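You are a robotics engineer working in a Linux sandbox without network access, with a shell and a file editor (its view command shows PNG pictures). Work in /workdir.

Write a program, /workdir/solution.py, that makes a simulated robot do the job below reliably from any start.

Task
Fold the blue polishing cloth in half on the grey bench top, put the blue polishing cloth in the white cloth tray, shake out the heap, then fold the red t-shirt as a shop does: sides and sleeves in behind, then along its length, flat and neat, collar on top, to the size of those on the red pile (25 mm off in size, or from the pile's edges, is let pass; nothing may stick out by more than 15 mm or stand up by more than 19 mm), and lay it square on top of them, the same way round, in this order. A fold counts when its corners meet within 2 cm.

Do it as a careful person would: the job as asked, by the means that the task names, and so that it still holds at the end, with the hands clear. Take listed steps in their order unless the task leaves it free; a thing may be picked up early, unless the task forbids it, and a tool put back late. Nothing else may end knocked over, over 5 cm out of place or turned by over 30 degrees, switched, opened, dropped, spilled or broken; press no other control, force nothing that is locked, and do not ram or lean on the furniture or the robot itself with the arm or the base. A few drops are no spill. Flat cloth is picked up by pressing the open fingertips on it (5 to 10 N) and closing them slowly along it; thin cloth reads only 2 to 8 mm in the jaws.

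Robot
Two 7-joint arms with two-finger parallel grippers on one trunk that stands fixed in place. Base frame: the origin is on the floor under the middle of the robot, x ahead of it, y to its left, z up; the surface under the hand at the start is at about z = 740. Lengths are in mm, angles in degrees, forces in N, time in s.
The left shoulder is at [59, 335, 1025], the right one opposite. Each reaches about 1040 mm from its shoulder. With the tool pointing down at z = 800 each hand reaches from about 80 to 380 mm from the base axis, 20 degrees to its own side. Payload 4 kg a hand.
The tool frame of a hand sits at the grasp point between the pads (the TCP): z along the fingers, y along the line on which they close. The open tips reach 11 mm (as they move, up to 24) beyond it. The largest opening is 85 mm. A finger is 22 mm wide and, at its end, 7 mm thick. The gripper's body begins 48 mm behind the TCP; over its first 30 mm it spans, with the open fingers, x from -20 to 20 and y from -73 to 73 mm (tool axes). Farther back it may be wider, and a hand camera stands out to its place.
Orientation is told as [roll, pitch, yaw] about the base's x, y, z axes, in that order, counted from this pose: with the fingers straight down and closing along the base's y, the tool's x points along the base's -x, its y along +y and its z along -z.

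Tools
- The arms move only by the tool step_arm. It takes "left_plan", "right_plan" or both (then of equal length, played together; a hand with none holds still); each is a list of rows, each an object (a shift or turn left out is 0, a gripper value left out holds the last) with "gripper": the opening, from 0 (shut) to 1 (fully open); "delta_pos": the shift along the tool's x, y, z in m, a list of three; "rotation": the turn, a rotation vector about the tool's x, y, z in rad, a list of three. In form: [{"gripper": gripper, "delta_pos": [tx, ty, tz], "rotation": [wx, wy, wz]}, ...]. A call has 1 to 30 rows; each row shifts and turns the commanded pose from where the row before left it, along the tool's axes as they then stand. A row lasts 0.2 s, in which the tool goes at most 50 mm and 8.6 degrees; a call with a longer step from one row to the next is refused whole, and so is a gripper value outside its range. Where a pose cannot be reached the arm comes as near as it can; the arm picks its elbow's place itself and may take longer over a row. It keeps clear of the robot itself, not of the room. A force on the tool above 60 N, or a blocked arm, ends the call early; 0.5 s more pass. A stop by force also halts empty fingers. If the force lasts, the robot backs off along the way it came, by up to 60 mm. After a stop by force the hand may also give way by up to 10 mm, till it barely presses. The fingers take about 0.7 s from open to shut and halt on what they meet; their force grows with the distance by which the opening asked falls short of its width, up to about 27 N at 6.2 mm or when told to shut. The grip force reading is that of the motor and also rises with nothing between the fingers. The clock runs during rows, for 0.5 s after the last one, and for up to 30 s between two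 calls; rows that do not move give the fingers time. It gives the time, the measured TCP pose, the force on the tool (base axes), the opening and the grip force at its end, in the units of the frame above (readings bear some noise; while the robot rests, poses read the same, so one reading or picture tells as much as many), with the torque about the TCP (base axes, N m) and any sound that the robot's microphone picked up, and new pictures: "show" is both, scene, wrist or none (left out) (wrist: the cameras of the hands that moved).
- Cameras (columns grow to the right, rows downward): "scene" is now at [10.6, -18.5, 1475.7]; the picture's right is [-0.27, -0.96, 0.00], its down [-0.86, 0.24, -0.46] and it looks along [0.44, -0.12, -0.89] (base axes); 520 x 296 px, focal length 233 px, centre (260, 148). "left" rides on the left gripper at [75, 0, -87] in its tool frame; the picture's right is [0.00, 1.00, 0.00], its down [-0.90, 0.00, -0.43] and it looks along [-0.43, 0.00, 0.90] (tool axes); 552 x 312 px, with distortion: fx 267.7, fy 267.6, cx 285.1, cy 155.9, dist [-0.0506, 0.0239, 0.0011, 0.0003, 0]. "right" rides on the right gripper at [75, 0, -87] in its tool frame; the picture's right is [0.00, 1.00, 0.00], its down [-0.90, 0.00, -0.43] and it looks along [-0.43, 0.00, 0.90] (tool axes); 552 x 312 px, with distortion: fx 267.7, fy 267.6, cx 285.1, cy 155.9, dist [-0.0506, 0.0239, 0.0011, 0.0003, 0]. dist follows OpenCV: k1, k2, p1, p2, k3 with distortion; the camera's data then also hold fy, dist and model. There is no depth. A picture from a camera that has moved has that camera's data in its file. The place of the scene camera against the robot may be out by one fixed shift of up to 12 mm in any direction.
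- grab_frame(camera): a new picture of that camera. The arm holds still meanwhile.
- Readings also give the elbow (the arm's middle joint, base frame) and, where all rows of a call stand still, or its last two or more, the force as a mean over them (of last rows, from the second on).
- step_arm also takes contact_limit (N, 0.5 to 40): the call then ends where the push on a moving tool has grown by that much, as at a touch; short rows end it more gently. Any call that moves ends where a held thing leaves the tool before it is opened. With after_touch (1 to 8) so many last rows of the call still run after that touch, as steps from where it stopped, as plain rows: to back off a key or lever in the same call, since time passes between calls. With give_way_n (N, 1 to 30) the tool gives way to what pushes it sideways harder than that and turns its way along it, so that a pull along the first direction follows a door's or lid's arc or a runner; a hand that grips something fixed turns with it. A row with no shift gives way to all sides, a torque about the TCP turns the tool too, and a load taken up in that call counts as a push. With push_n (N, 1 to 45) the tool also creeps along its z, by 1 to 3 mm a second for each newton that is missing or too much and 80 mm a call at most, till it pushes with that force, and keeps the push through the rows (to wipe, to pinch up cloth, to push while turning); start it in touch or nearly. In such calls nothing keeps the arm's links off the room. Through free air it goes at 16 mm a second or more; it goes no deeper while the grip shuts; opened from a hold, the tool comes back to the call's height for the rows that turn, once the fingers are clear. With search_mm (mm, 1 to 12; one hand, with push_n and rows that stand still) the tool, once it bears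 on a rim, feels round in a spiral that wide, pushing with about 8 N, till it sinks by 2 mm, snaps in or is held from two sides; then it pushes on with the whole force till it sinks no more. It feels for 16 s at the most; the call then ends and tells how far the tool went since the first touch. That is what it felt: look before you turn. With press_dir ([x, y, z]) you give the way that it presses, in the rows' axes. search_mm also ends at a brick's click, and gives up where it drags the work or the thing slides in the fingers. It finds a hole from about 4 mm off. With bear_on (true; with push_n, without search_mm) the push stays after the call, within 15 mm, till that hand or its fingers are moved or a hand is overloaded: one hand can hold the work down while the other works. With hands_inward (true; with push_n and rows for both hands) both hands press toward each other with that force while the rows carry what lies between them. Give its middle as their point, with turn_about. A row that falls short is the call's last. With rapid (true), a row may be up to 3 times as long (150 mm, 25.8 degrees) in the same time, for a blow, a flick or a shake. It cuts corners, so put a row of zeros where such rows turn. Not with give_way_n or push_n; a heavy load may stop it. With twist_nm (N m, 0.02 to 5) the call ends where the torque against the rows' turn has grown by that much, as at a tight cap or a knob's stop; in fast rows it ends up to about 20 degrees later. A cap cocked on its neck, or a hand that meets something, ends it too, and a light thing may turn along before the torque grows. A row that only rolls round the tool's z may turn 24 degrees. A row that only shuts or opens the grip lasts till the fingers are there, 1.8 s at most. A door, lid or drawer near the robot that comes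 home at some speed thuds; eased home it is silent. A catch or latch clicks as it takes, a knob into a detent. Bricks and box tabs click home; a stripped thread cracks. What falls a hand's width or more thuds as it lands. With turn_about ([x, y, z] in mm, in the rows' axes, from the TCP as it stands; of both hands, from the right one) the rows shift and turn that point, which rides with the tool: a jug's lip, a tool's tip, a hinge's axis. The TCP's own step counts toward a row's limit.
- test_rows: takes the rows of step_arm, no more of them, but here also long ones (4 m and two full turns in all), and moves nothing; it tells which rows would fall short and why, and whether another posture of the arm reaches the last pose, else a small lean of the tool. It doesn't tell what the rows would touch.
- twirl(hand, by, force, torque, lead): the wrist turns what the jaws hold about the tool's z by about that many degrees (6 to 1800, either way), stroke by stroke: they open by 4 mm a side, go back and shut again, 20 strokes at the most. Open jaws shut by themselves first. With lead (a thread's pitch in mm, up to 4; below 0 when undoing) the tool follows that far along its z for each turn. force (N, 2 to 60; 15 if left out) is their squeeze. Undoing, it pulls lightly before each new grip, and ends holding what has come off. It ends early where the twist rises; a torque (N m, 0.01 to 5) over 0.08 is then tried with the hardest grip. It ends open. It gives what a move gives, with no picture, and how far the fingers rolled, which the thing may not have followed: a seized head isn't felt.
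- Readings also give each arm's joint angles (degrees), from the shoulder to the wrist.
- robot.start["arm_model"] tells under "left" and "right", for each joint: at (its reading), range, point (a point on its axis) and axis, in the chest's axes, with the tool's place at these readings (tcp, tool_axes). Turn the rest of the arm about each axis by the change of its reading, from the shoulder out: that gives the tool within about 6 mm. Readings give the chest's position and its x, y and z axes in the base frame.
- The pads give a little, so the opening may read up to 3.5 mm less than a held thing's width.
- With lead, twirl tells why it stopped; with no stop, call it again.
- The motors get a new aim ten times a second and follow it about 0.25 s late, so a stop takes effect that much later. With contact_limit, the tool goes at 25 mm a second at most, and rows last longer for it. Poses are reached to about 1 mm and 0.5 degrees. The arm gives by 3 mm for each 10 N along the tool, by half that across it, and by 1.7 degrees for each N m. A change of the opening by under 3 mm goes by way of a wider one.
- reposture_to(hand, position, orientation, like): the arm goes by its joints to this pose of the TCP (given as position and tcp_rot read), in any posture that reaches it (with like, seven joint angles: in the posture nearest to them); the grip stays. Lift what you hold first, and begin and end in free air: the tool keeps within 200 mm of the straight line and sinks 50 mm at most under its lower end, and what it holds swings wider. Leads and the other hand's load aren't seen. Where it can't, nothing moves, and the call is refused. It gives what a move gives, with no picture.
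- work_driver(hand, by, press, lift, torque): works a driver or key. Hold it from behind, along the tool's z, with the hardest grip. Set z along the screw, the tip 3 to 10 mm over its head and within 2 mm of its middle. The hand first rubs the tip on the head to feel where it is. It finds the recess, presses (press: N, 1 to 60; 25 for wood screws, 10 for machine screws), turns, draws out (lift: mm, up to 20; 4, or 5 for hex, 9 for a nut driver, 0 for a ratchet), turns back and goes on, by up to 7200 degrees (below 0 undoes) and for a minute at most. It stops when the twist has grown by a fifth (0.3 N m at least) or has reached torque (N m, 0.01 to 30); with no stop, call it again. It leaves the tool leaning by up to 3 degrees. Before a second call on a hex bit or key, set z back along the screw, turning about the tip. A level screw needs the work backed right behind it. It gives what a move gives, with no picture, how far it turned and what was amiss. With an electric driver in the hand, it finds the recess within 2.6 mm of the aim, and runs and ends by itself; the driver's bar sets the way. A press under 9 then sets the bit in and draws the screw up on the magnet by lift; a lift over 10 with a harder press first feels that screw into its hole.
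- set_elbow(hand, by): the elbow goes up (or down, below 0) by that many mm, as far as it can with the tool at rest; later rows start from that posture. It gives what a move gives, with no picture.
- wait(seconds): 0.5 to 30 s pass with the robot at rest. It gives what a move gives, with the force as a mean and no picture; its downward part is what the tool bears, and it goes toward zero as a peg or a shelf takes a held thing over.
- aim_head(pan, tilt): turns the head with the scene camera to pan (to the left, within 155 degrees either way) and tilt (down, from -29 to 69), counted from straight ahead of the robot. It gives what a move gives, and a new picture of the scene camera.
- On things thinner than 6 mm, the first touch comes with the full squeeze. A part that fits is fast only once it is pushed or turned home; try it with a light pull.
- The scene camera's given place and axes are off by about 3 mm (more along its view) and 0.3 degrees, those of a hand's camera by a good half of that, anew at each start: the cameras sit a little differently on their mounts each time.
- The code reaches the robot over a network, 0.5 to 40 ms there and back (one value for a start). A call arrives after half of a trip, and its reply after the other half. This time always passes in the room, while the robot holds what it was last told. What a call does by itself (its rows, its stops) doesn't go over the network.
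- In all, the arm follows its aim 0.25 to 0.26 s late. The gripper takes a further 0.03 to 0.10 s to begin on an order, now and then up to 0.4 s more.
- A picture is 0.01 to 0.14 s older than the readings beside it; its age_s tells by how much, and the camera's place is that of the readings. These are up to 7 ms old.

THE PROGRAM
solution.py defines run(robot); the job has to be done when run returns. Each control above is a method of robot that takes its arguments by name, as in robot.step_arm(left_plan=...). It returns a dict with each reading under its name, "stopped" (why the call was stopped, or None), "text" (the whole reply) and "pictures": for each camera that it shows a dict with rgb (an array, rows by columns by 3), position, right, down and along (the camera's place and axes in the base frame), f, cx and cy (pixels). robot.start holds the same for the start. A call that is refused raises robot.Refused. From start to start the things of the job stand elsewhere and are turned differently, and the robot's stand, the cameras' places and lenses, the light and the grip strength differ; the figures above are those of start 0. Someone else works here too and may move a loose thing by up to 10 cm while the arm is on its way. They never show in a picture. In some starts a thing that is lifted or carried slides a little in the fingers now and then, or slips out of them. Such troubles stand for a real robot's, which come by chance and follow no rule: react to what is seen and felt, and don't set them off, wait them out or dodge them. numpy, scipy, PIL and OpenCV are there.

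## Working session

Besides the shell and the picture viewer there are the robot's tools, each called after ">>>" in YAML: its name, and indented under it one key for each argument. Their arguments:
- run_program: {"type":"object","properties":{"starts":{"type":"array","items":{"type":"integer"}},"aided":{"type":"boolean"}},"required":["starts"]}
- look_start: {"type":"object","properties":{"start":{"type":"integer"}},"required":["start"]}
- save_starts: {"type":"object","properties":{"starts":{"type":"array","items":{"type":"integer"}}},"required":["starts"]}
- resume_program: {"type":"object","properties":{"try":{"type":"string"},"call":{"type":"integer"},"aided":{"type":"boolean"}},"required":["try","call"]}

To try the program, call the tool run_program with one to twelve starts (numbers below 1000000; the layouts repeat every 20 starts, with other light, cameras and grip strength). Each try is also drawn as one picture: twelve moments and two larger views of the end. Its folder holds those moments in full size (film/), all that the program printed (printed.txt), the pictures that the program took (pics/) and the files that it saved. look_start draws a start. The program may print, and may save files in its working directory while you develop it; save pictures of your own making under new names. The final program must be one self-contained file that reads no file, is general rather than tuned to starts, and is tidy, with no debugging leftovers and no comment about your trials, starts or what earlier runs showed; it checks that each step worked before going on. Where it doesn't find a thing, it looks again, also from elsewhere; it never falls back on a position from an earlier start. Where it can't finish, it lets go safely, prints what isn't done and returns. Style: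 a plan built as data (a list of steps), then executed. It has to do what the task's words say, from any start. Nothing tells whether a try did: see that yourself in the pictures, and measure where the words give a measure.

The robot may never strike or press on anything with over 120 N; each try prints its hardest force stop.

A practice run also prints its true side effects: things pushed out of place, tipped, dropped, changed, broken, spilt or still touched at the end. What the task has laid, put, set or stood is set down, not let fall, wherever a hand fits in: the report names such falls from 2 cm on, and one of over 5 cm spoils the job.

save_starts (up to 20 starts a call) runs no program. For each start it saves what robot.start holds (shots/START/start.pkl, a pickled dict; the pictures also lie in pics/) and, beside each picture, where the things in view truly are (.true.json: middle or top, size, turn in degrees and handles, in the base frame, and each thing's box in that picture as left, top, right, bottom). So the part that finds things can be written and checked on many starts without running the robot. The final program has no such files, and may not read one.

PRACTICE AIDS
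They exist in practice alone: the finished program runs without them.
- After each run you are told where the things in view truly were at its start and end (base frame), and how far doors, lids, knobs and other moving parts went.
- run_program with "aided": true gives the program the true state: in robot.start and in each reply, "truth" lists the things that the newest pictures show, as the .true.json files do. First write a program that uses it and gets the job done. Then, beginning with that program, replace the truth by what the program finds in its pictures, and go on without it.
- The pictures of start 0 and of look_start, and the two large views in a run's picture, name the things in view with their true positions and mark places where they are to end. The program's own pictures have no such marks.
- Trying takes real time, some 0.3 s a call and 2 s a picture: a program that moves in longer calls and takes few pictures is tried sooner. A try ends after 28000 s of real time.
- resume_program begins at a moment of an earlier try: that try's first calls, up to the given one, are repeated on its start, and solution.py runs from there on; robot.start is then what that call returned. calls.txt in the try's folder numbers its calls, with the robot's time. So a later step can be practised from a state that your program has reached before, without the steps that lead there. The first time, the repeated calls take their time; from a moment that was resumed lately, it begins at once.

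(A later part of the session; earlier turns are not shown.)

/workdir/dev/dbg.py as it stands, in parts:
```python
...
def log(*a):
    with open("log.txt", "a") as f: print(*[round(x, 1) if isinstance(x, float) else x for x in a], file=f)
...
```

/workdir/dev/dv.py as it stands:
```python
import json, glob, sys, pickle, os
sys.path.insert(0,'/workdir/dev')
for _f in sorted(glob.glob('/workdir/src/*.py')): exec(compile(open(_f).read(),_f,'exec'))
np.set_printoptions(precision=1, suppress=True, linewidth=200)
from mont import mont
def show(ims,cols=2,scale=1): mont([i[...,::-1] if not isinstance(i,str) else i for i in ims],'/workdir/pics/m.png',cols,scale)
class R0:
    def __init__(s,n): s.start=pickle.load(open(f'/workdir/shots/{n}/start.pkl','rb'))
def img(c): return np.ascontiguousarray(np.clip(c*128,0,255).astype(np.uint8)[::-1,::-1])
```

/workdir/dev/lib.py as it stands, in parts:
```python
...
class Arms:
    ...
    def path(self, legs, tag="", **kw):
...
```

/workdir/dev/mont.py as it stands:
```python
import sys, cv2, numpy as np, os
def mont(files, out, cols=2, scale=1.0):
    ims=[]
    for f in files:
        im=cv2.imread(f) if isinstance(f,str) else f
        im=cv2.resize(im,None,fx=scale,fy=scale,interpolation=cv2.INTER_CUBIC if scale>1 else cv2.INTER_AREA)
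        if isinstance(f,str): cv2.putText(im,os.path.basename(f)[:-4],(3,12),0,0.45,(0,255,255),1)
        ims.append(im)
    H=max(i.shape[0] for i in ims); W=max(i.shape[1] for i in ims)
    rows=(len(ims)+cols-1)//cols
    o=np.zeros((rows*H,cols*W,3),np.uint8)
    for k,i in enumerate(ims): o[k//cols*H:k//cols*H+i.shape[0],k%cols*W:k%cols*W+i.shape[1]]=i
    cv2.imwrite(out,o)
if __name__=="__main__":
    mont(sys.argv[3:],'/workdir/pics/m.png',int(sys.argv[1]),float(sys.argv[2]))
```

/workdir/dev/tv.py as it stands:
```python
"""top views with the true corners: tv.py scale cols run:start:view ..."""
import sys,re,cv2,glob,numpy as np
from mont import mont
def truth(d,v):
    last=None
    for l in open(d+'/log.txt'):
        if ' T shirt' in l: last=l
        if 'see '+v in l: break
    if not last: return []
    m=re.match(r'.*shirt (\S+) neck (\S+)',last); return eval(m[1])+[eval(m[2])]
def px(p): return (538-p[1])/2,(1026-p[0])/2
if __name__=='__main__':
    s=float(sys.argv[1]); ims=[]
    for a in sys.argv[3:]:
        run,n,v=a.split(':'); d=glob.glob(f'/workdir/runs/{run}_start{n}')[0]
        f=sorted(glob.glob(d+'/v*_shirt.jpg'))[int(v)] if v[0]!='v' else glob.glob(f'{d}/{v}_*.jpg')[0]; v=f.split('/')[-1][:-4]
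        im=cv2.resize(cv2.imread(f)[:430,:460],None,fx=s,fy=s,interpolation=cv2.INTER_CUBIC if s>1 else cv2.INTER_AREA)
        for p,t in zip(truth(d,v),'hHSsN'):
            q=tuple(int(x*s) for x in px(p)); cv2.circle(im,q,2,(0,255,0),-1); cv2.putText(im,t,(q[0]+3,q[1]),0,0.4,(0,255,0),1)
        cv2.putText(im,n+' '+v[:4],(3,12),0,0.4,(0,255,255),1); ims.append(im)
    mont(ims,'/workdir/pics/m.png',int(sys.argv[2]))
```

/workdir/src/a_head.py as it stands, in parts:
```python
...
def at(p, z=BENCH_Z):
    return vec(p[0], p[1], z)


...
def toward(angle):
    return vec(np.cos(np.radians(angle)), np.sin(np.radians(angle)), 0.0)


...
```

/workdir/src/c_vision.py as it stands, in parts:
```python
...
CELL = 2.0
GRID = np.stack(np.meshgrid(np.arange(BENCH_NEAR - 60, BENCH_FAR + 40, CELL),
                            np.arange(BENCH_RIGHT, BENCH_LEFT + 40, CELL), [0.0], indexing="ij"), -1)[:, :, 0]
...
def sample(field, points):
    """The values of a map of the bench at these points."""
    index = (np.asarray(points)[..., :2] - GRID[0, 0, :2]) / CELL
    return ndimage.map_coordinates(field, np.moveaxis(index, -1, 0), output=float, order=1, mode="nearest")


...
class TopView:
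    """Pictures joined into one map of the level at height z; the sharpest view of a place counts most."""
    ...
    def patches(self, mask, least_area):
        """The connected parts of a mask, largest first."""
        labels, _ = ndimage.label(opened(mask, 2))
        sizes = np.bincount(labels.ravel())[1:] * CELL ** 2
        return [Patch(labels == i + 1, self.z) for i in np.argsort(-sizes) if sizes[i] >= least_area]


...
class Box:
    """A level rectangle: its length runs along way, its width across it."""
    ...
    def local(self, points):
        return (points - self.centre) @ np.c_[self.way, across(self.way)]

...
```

View /workdir/pics/m.png

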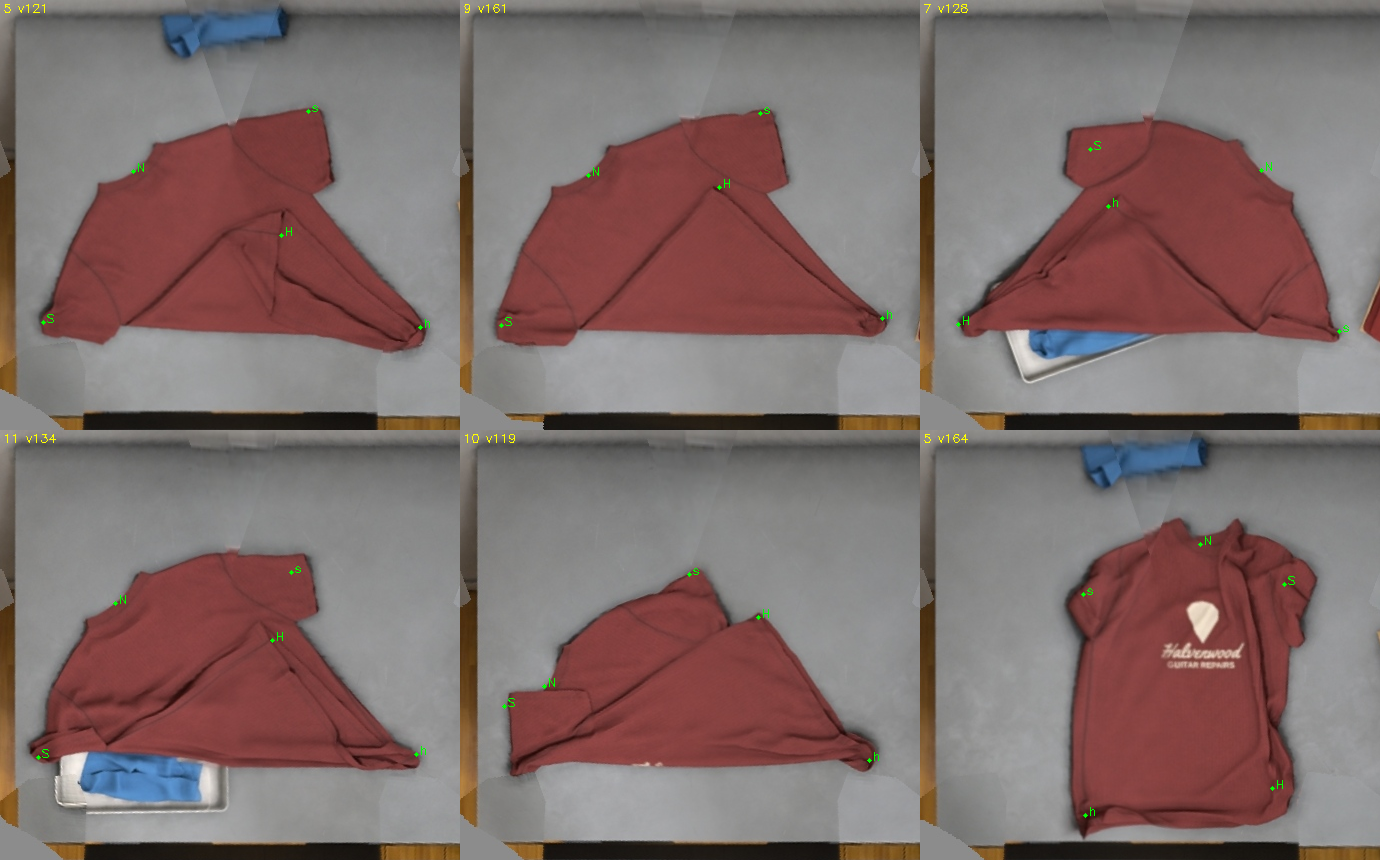

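```bash
cd /workdir && for n in 0 1 2 3 4 5 6 7 8 9 10 11; do echo "== $n $(grep "^{" runs/007_start$n/log.txt | tr -d "' ")"; sed '/STEP park/,$d' runs/007_start$n/log.txt | grep -E 'T blue|cloth/pinch [4-8] .*o[0-9]\.' | tail -n +2 | sed -E 's/.*T blue gap (\S+) (\S+) c \[[0-9]+,[0-9-]+,([0-9]+)\] top ([0-9]+).*/\1\2z\4/; s/.*\] (\w+)_cloth.*o([0-9.]+) .* o([0-9.]+) .*/\n  \1 o\2,\3/' | grep -v '^\[-2[0-9][0-9]' | tr '\n' ' '; echo; done; cat > dev/bv.py <<'E'
import sys,glob,cv2,re,numpy as np
from mont import mont
ims=[]
for n in sys.argv[2:]:
    d=f'/workdir/runs/{sys.argv[1]}_start{n}'
    for l in open(d+'/log.txt'):
        m=re.match(r'\s+see (v\d+_cloth) (\S+) \S+ (\d+) (\d+)',l)
        if m and min(int(m[3]),int(m[4]))<220:
            c=eval(m[2]); u,v=int((538-c[1])/2),int((1026-c[0])/2)
            im=cv2.copyMakeBorder(cv2.imread(f'{d}/{m[1]}.jpg'),100,100,100,100,0)[v+45:v+155,u+15:u+185]
            im=cv2.resize(im,None,fx=1.6,fy=1.6,interpolation=cv2.INTER_CUBIC); cv2.putText(im,n+' '+m[1][:4],(3,12),0,0.4,(0,255,255),1); ims.append(im)
mont(ims,'/workdir/pics/m.png',5)
E
cd dev; python bv.py 007 0 1 2 3 4 5 6 7 8 9 10 11
```

```text
== 0 {w1:24,force:7,roll:45,w2:30,end:-1,depth:8,inset:24,pull:2.0}
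   fold o0.0,0.1    fold o0.0,0.0 
== 1 {w1:36,force:7,roll:45,w2:30,end:-1,depth:16,inset:24,pull:3.0}
   fold o2.3,2.0 [-8,2,-5][-9,0,1]z887 [-9,2,-5][-11,1,2]z887 [3,0,-1][-3,-2,-2]z763    stow o0.0,0.0 [5,3,-2][-2,-4,-2]z762 [5,4,-2][5,-3,-2]z760 
== 2 {w1:30,force:7,roll:45,w2:30,end:-1,depth:8,inset:8,pull:2.0}
   fold o2.1,2.2 [-14,3,-9][-6,-1,1]z887 [13,-3,-2][-2,-4,-2]z762 [15,-1,-2][-3,-3,-2]z760 [20,0,-2][-3,-3,-2]z758    stow o1.5,0.0 [13,3,-2][7,2,-2]z762 [16,9,-2][5,1,-4]z773 [18,7,-2][6,2,-2]z771 
== 3 {w1:24,force:10,roll:45,w2:30,end:1,depth:16,inset:24,pull:3.0}
   fold o6.1,1.8 [-51,16,-9][-82,8,-54]z889 [-51,16,-9][-85,9,-53]z889 [5,12,-2][27,12,0]z771 [3,12,-2][18,12,-1]z762    stow o2.0,0.0 [4,41,0][7,-2,-2]z761 [13,32,0][18,7,0]z768 [10,29,-2][9,6,-2]z767 
== 4 {w1:36,force:10,roll:45,w2:30,end:-1,depth:8,inset:24,pull:2.0}
   fold o2.2,2.0 [-11,11,-3][2,8,-17]z886 [3,11,-2][9,10,-2]z762 
== 5 {w1:30,force:10,roll:45,w2:30,end:-1,depth:16,inset:24,pull:3.0}
   fold o2.5,2.0 [-2,8,-2][-7,-6,1]z886 [3,2,-2][0,0,-2]z759    stow o0.2,0.0 [4,5,-2][5,1,-4]z768 [5,4,-2][7,2,-1]z754    stow o0.0,0.0 [5,5,-2][4,3,-4]z761 [6,5,-2][6,3,-2]z752 
== 6 {w1:24,force:7,roll:20,w2:40,end:-1,depth:8,inset:8,pull:2.0}
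   fold o0.0,1.9    fold o0.2,0.0 
== 7 {w1:36,force:7,roll:20,w2:40,end:1,depth:16,inset:24,pull:3.0}
   fold o2.9,1.6 [-24,2,-2][-21,1,1]z889 [2,1,-2][-4,0,-2]z767    stow o5.5,8.6 [-1,-2,-1][-12,-10,-2]z764 [35,-40,-146][-15,-4,-14]z916 [138,-2,23][-11,-15,-2]z769 [138,-20,20][-3,-5,-12]z769 
== 8 {w1:30,force:7,roll:20,w2:40,end:-1,depth:8,inset:24,pull:2.0}
   fold o2.2,1.8 [-5,0,-6][-6,-1,0]z890 [5,-3,-1][-4,-4,-2]z763    stow o8.5,1.8 [8,2,-2][10,-3,-2]z763 [-5,12,-8][-1,13,-74]z922 [-7,11,-8][-1,12,-75]z922 [-2,20,-2][67,12,0]z781 [0,19,-2][51,19,0]z776 
== 9 {w1:24,force:10,roll:20,w2:40,end:-1,depth:16,inset:24,pull:3.0}
   fold o7.4,7.0    fold o7.1,7.7 [-26,47,-4][-42,49,-61]z877 [-12,60,-2][12,63,0]z765 [-11,60,-2][14,63,0]z763    stow o8.0,7.2 [-15,54,24][28,42,-1]z767 [-11,61,49][31,43,-128]z905 [-19,92,-8][129,-13,6]z778 [7,90,-3][119,1,30]z775 
== 10 {w1:36,force:10,roll:20,w2:40,end:-1,depth:8,inset:8,pull:2.0}
   fold o2.7,2.0 [-4,5,-3][-6,-5,2]z887 [2,0,-2][-6,-2,-2]z766    stow o2.1,2.0 [3,3,-2][6,-2,-13]z757 [-1,4,-19][-98,-19,-104]z920 [1,8,7][10,4,-30]z775 [-1,11,-2][5,11,-2]z764 
== 11 {w1:30,force:10,roll:20,w2:40,end:1,depth:16,inset:24,pull:3.0}
   fold o4.4,1.9 [-10,4,-4][-4,-8,2]z888 [5,-2,-1][-4,-1,-1]z763    stow o2.8,4.3 [4,19,-1][-8,-11,-2]z761 [44,-73,-145][-7,-7,-9]z917 [144,-72,26][-4,-8,-7]z773 [136,-88,25][-6,-3,-8]z775 
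```

View /workdir/pics/m.png

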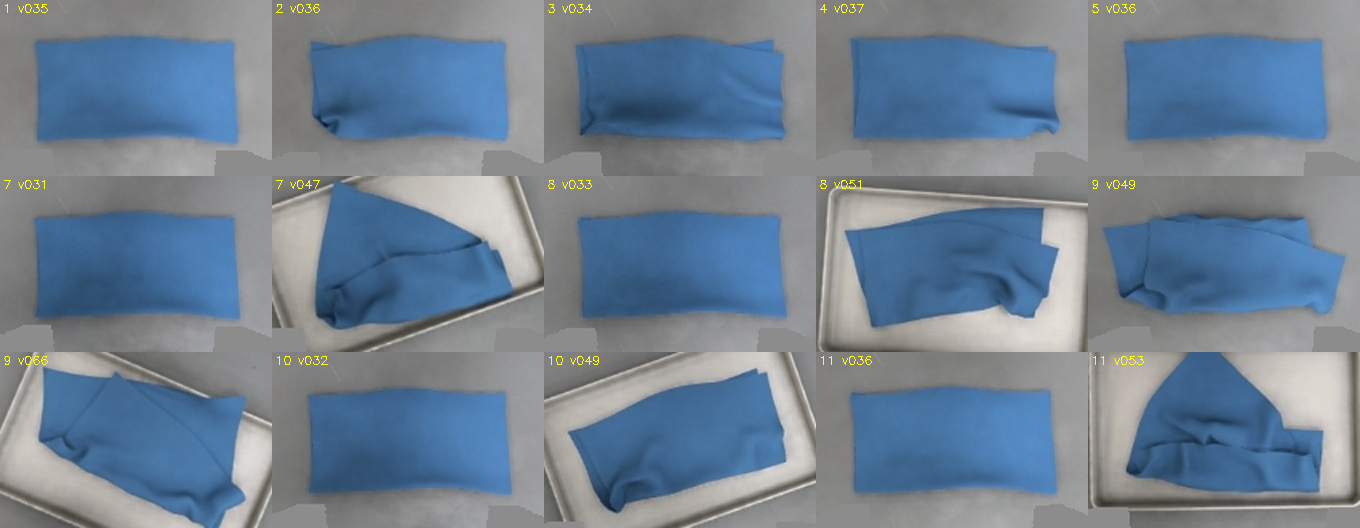

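```bash
cd /workdir/dev; sed -i 's/cv2.imread(f)\[:430,:460\]/cv2.imread(f)[:int(__import__("os").environ.get("H",430)),:460]/; s/ims.append(im)$/ims.append(im[int(s*int(__import__("os").environ.get("H0",0))):])/; s/(3,12),0,0.4,(0,255,255),1)/(3,im.shape[0]-4),0,0.4,(0,255,255),1)/' tv.py; H0=120 H=300 python tv.py 0.75 4 007:2:1 007:2:2 007:2:3 007:2:4 007:8:1 007:8:2 007:8:3 007:8:4 007:10:1 007:10:2 007:7:1 007:7:2 007:9:1 007:9:2 007:4:2 007:4:3; grep -A3 'draw_out/carry' ../runs/007_start8/log.txt | grep -v '^--' | head -12 | cut -c1-170; grep -B3 -A1 'held thing left' ../runs/007_start4/log.txt ../runs/007_start9/log.txt | grep -v RESULT | cut -d: -f2- | cut -c20-230
```

```text
[80 328s t=149.3] draw_out/carry 29 | l [630,421,1590] F[0.1,0.3,-1.8] o3.3 j[-12,13,35,37,-67,72,39]
   T shirt [[631,478,1561],[727,461,1130],[604,469,878],[673,486,1185]] neck [562,435,1015] top 1600.0 open 0.1
[81 354s t=151.8] shake/carry 10 | l [635,425,1588] F[-0.8,0.1,-0.8] o3.3 j[-13,14,34,36,-67,73,39]
   T shirt [[631,479,1551],[704,386,1120],[620,442,870],[667,446,1168]] neck [546,403,1007] top 1598.0 open 0.1
[82 424s t=157.9] draw_out/carry 27 | l [541,-281,780] F[-0.5,0.4,0.4] o3.3 j[55,63,7,58,-10,35,6]
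   T shirt [[589,-273,745],[576,34,741],[620,396,744],[618,98,758]] neck [518,268,752] top 805.0 open 0.3
[83 437s t=160.2] draw_out/release 8 | l [541,-306,928] F[-0.3,0.3,-0.2] o50.8 j[56,57,11,41,-10,57,3]
   T shirt [[601,-258,742],[576,34,741],[620,396,744],[618,98,758]] neck [518,268,751] top 805.0 open 0.3
[91 568s t=179.1] draw_out/carry 23 | l [626,426,1586] F[-0.3,0.4,-1.2] o2.5 j[-3,13,50,40,-74,74,42]
   T shirt [[598,479,807],[584,376,1037],[653,419,1594],[697,416,877]] neck [622,483,1228] top 1600.0 open 0.1
[92 588s t=181.7] shake/carry 10 | l [622,426,1582] F[-0.4,0.4,-1.6] o2.5 j[-1,12,52,42,-74,74,44]
   T shirt [[593,426,797],[633,345,1033],[650,420,1589],[698,452,873]] neck [589,461,1223] top 1596.0 open 0.1
log.txt-[77 589s t=196.1] draw_out/carry 30 | l [635,427,1585] F[0.5,-0.5,0.4] o6.9 j[-55,36,-123,34,-119,-69,4]
log.txt-   T shirt [[651,421,839],[593,409,1055],[614,402,1548],[632,508,1052]] neck [627,443,1420] top 1580.0 open 0.1
log.txt-[78 616s t=197.2] shake/carry 10 | l [635,428,1656] F[-0.3,1.3,0.3] o0.0 j[-56,36,-126,36,-117,-56,2] 
w 3 (left hand): the held thing left the tool; the commanded pose is now the measured one
log.txt-   T shirt [[647,405,742],[601,396,741],[471,366,745],[626,493,743]] neck [519,482,741] top 844.0 open 0.2
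log.txt-[79 628s t=198.9] let_go 3 | l [635,427,1656] F[-0.1,0.1,-0.9] o50.0 j[-56,36,-126,36,-117,-56,2] | r [490,-356,1174] F[-0.4,-0.7,-0.2] o50.2 j[-73,38,-88,76,6,83,62]

log.txt-[25 48s t=31.2] fold_cloth/pinch 5 | l [721,396,766] F[-2.4,-0.8,9.2] o7.4 j[-10,65,-11,51,11,65,-88] | r [715,180,766] F[-1.7,1.7,9.3] o7.0 j[26,81,11,30,-62,60,91]
log.txt-   T blue gap [-242,12,1] [-219,11,0] c [724,287,742] top 753.0
log.txt-[26 51s t=32.3] fold_cloth/carry 5 | l [724,397,800] F[1.0,0.2,4.2] o0.1 j[-10,62,-11,49,10,68,-87] | r [709,174,772] F[-1.1,0.6,-3.1] o6.0 j[27,79,13,32,-63,62,90] 
w 3 (left hand): the held thing left the tool; the commanded pose is now the measured one
log.txt-   T blue gap [-250,9,1] [-142,11,0] c [733,259,744] top 765.0
log.txt-[27 54s t=34.0] let_go 3 | l [721,396,796] F[-0.5,0.2,-0.1] o50.1 j[-10,62,-10,50,10,68,-87] | r [715,176,793] F[-1.0,-0.2,1.2] o49.9 j[27,78,14,31,-63,62,90]
```

View /workdir/pics/m.png

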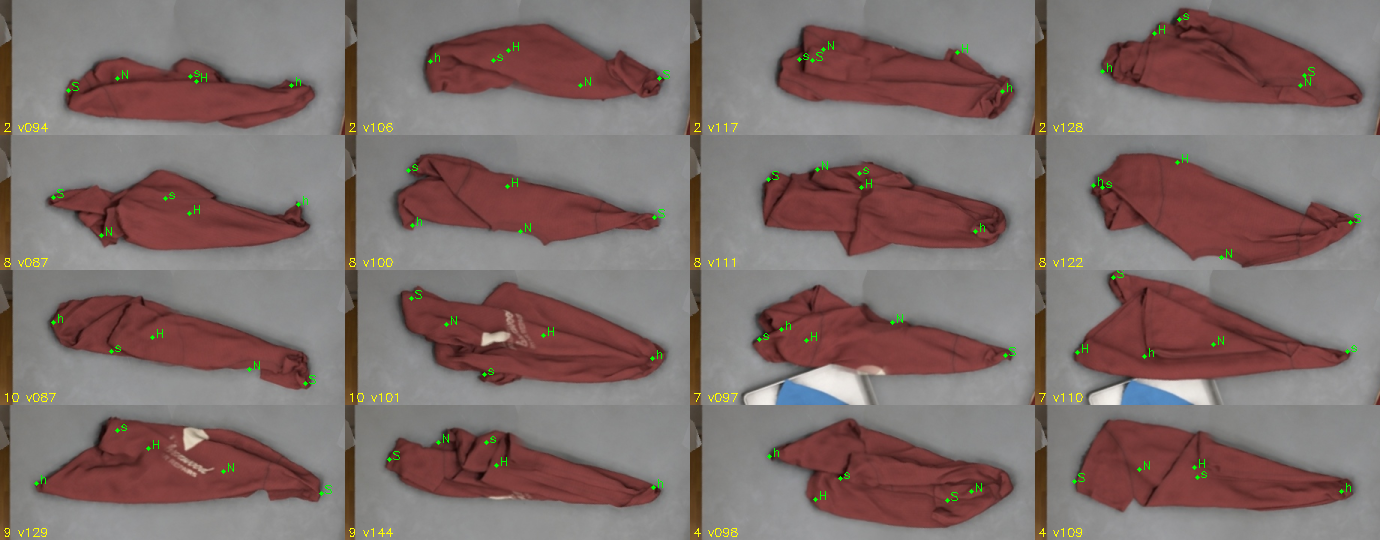

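```bash
cd /workdir && cat >> src/c_vision.py <<'E'


# The upper outline of the t-shirt: mm from its middle line, and mm below the collar's corners.
YOKE = np.array([[0, 23], [25, 21], [48, 13], [68, 0], [86, 12], [140, 31], [210, 58], [360, 150]], float)


def yoke_drop(side):
    return np.interp(np.abs(side), *YOKE.T)


def find_neck(patch, reach=190.0):
    """Where the outline is most like a neck between two shoulders: its mean error in mm, and a frame
    with its centre between the collar's corners and its way pointing out of the neck."""
    depth = CELL * (ndimage.distance_transform_edt(patch.mask) - ndimage.distance_transform_edt(~patch.mask))
    side = np.r_[np.arange(-reach, reach + 1, 10), np.arange(-75, 76, 10)]
    drop = yoke_drop(side)

    def errors(x, y, angle):
        c, s = np.cos(np.radians(angle)), np.sin(np.radians(angle))
        return sample(depth, np.stack([x - drop * c - side * s, y - drop * s + side * c], -1))

    fits = []
    for angle in range(0, 360, 6):
        centres = patch.edge[::2] + YOKE[0, 1] * toward(angle)
        error = np.abs(errors(centres[:, :1], centres[:, 1:2], angle)).mean(1)
        error[sample(depth, centres - 90 * toward(angle)) < 30] = np.inf
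        fits.append((error.min(), *centres[error.argmin(), :2], angle))
    fits = [optimize.least_squares(lambda v: errors(*v), fit[1:], loss="soft_l1", f_scale=2.0) for fit in sorted(fits)[:4]]
    best = min(fits, key=lambda fit: fit.cost)
    return np.abs(best.fun).mean(), Box(at(best.x), toward(best.x[2]), 0.0, 0.0)
E
cat > dev/t5.py <<'E'
from dv import *
from tv import truth
def view_of(f,z=744):
    v=TopView([],z); c=cv2.imread(f)[::-1,::-1,::-1]/140.; r,g,b=np.moveaxis(c,-1,0); v.colour=c
    v.red=(r - g - np.maximum(0, g - b)) / (r + g + 0.1) > 0.15; v.blue=(b - r) / (b + r + 0.1) > 0.17; v.light=c.min(-1); v.seen=np.ones_like(v.red); return v
if __name__=='__main__':
  for f in sorted(glob.glob('/workdir/runs/007_start*/v*_shirt.jpg')):
    v=view_of(f); p=v.patches(v.red&(GRID[...,1]>-350),12000)[0]
    e,b=find_neck(p); N=truth(os.path.dirname(f),os.path.basename(f)[:-4])[4]
    if e<5.2 or p.area>140000: print(f[18:-10],round(p.area/1000),round(e,1),b.local(np.array(N)))
E
cd dev; time python t5.py
```

```text
Traceback (most recent call last):
  File "/workdir/dev/t5.py", line 9, in <module>
    e,b=find_neck(p); N=truth(os.path.dirname(f),os.path.basename(f)[:-4])[4]
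                        ~~~~~^^^^^^^^^^^^^^^^^^^^^^^^^^^^^^^^^^^^^^^^^^^^^
  File "/workdir/dev/tv.py", line 10, in truth
    m=re.match(r'.*shirt (\S+) neck (\S+)',last); return eval(m[1])+[eval(m[2])]
                                                              ~^^^
TypeError: 'NoneType' object is not subscriptable

real	0m1.600s
user	0m0.827s
sys	0m0.186s
```

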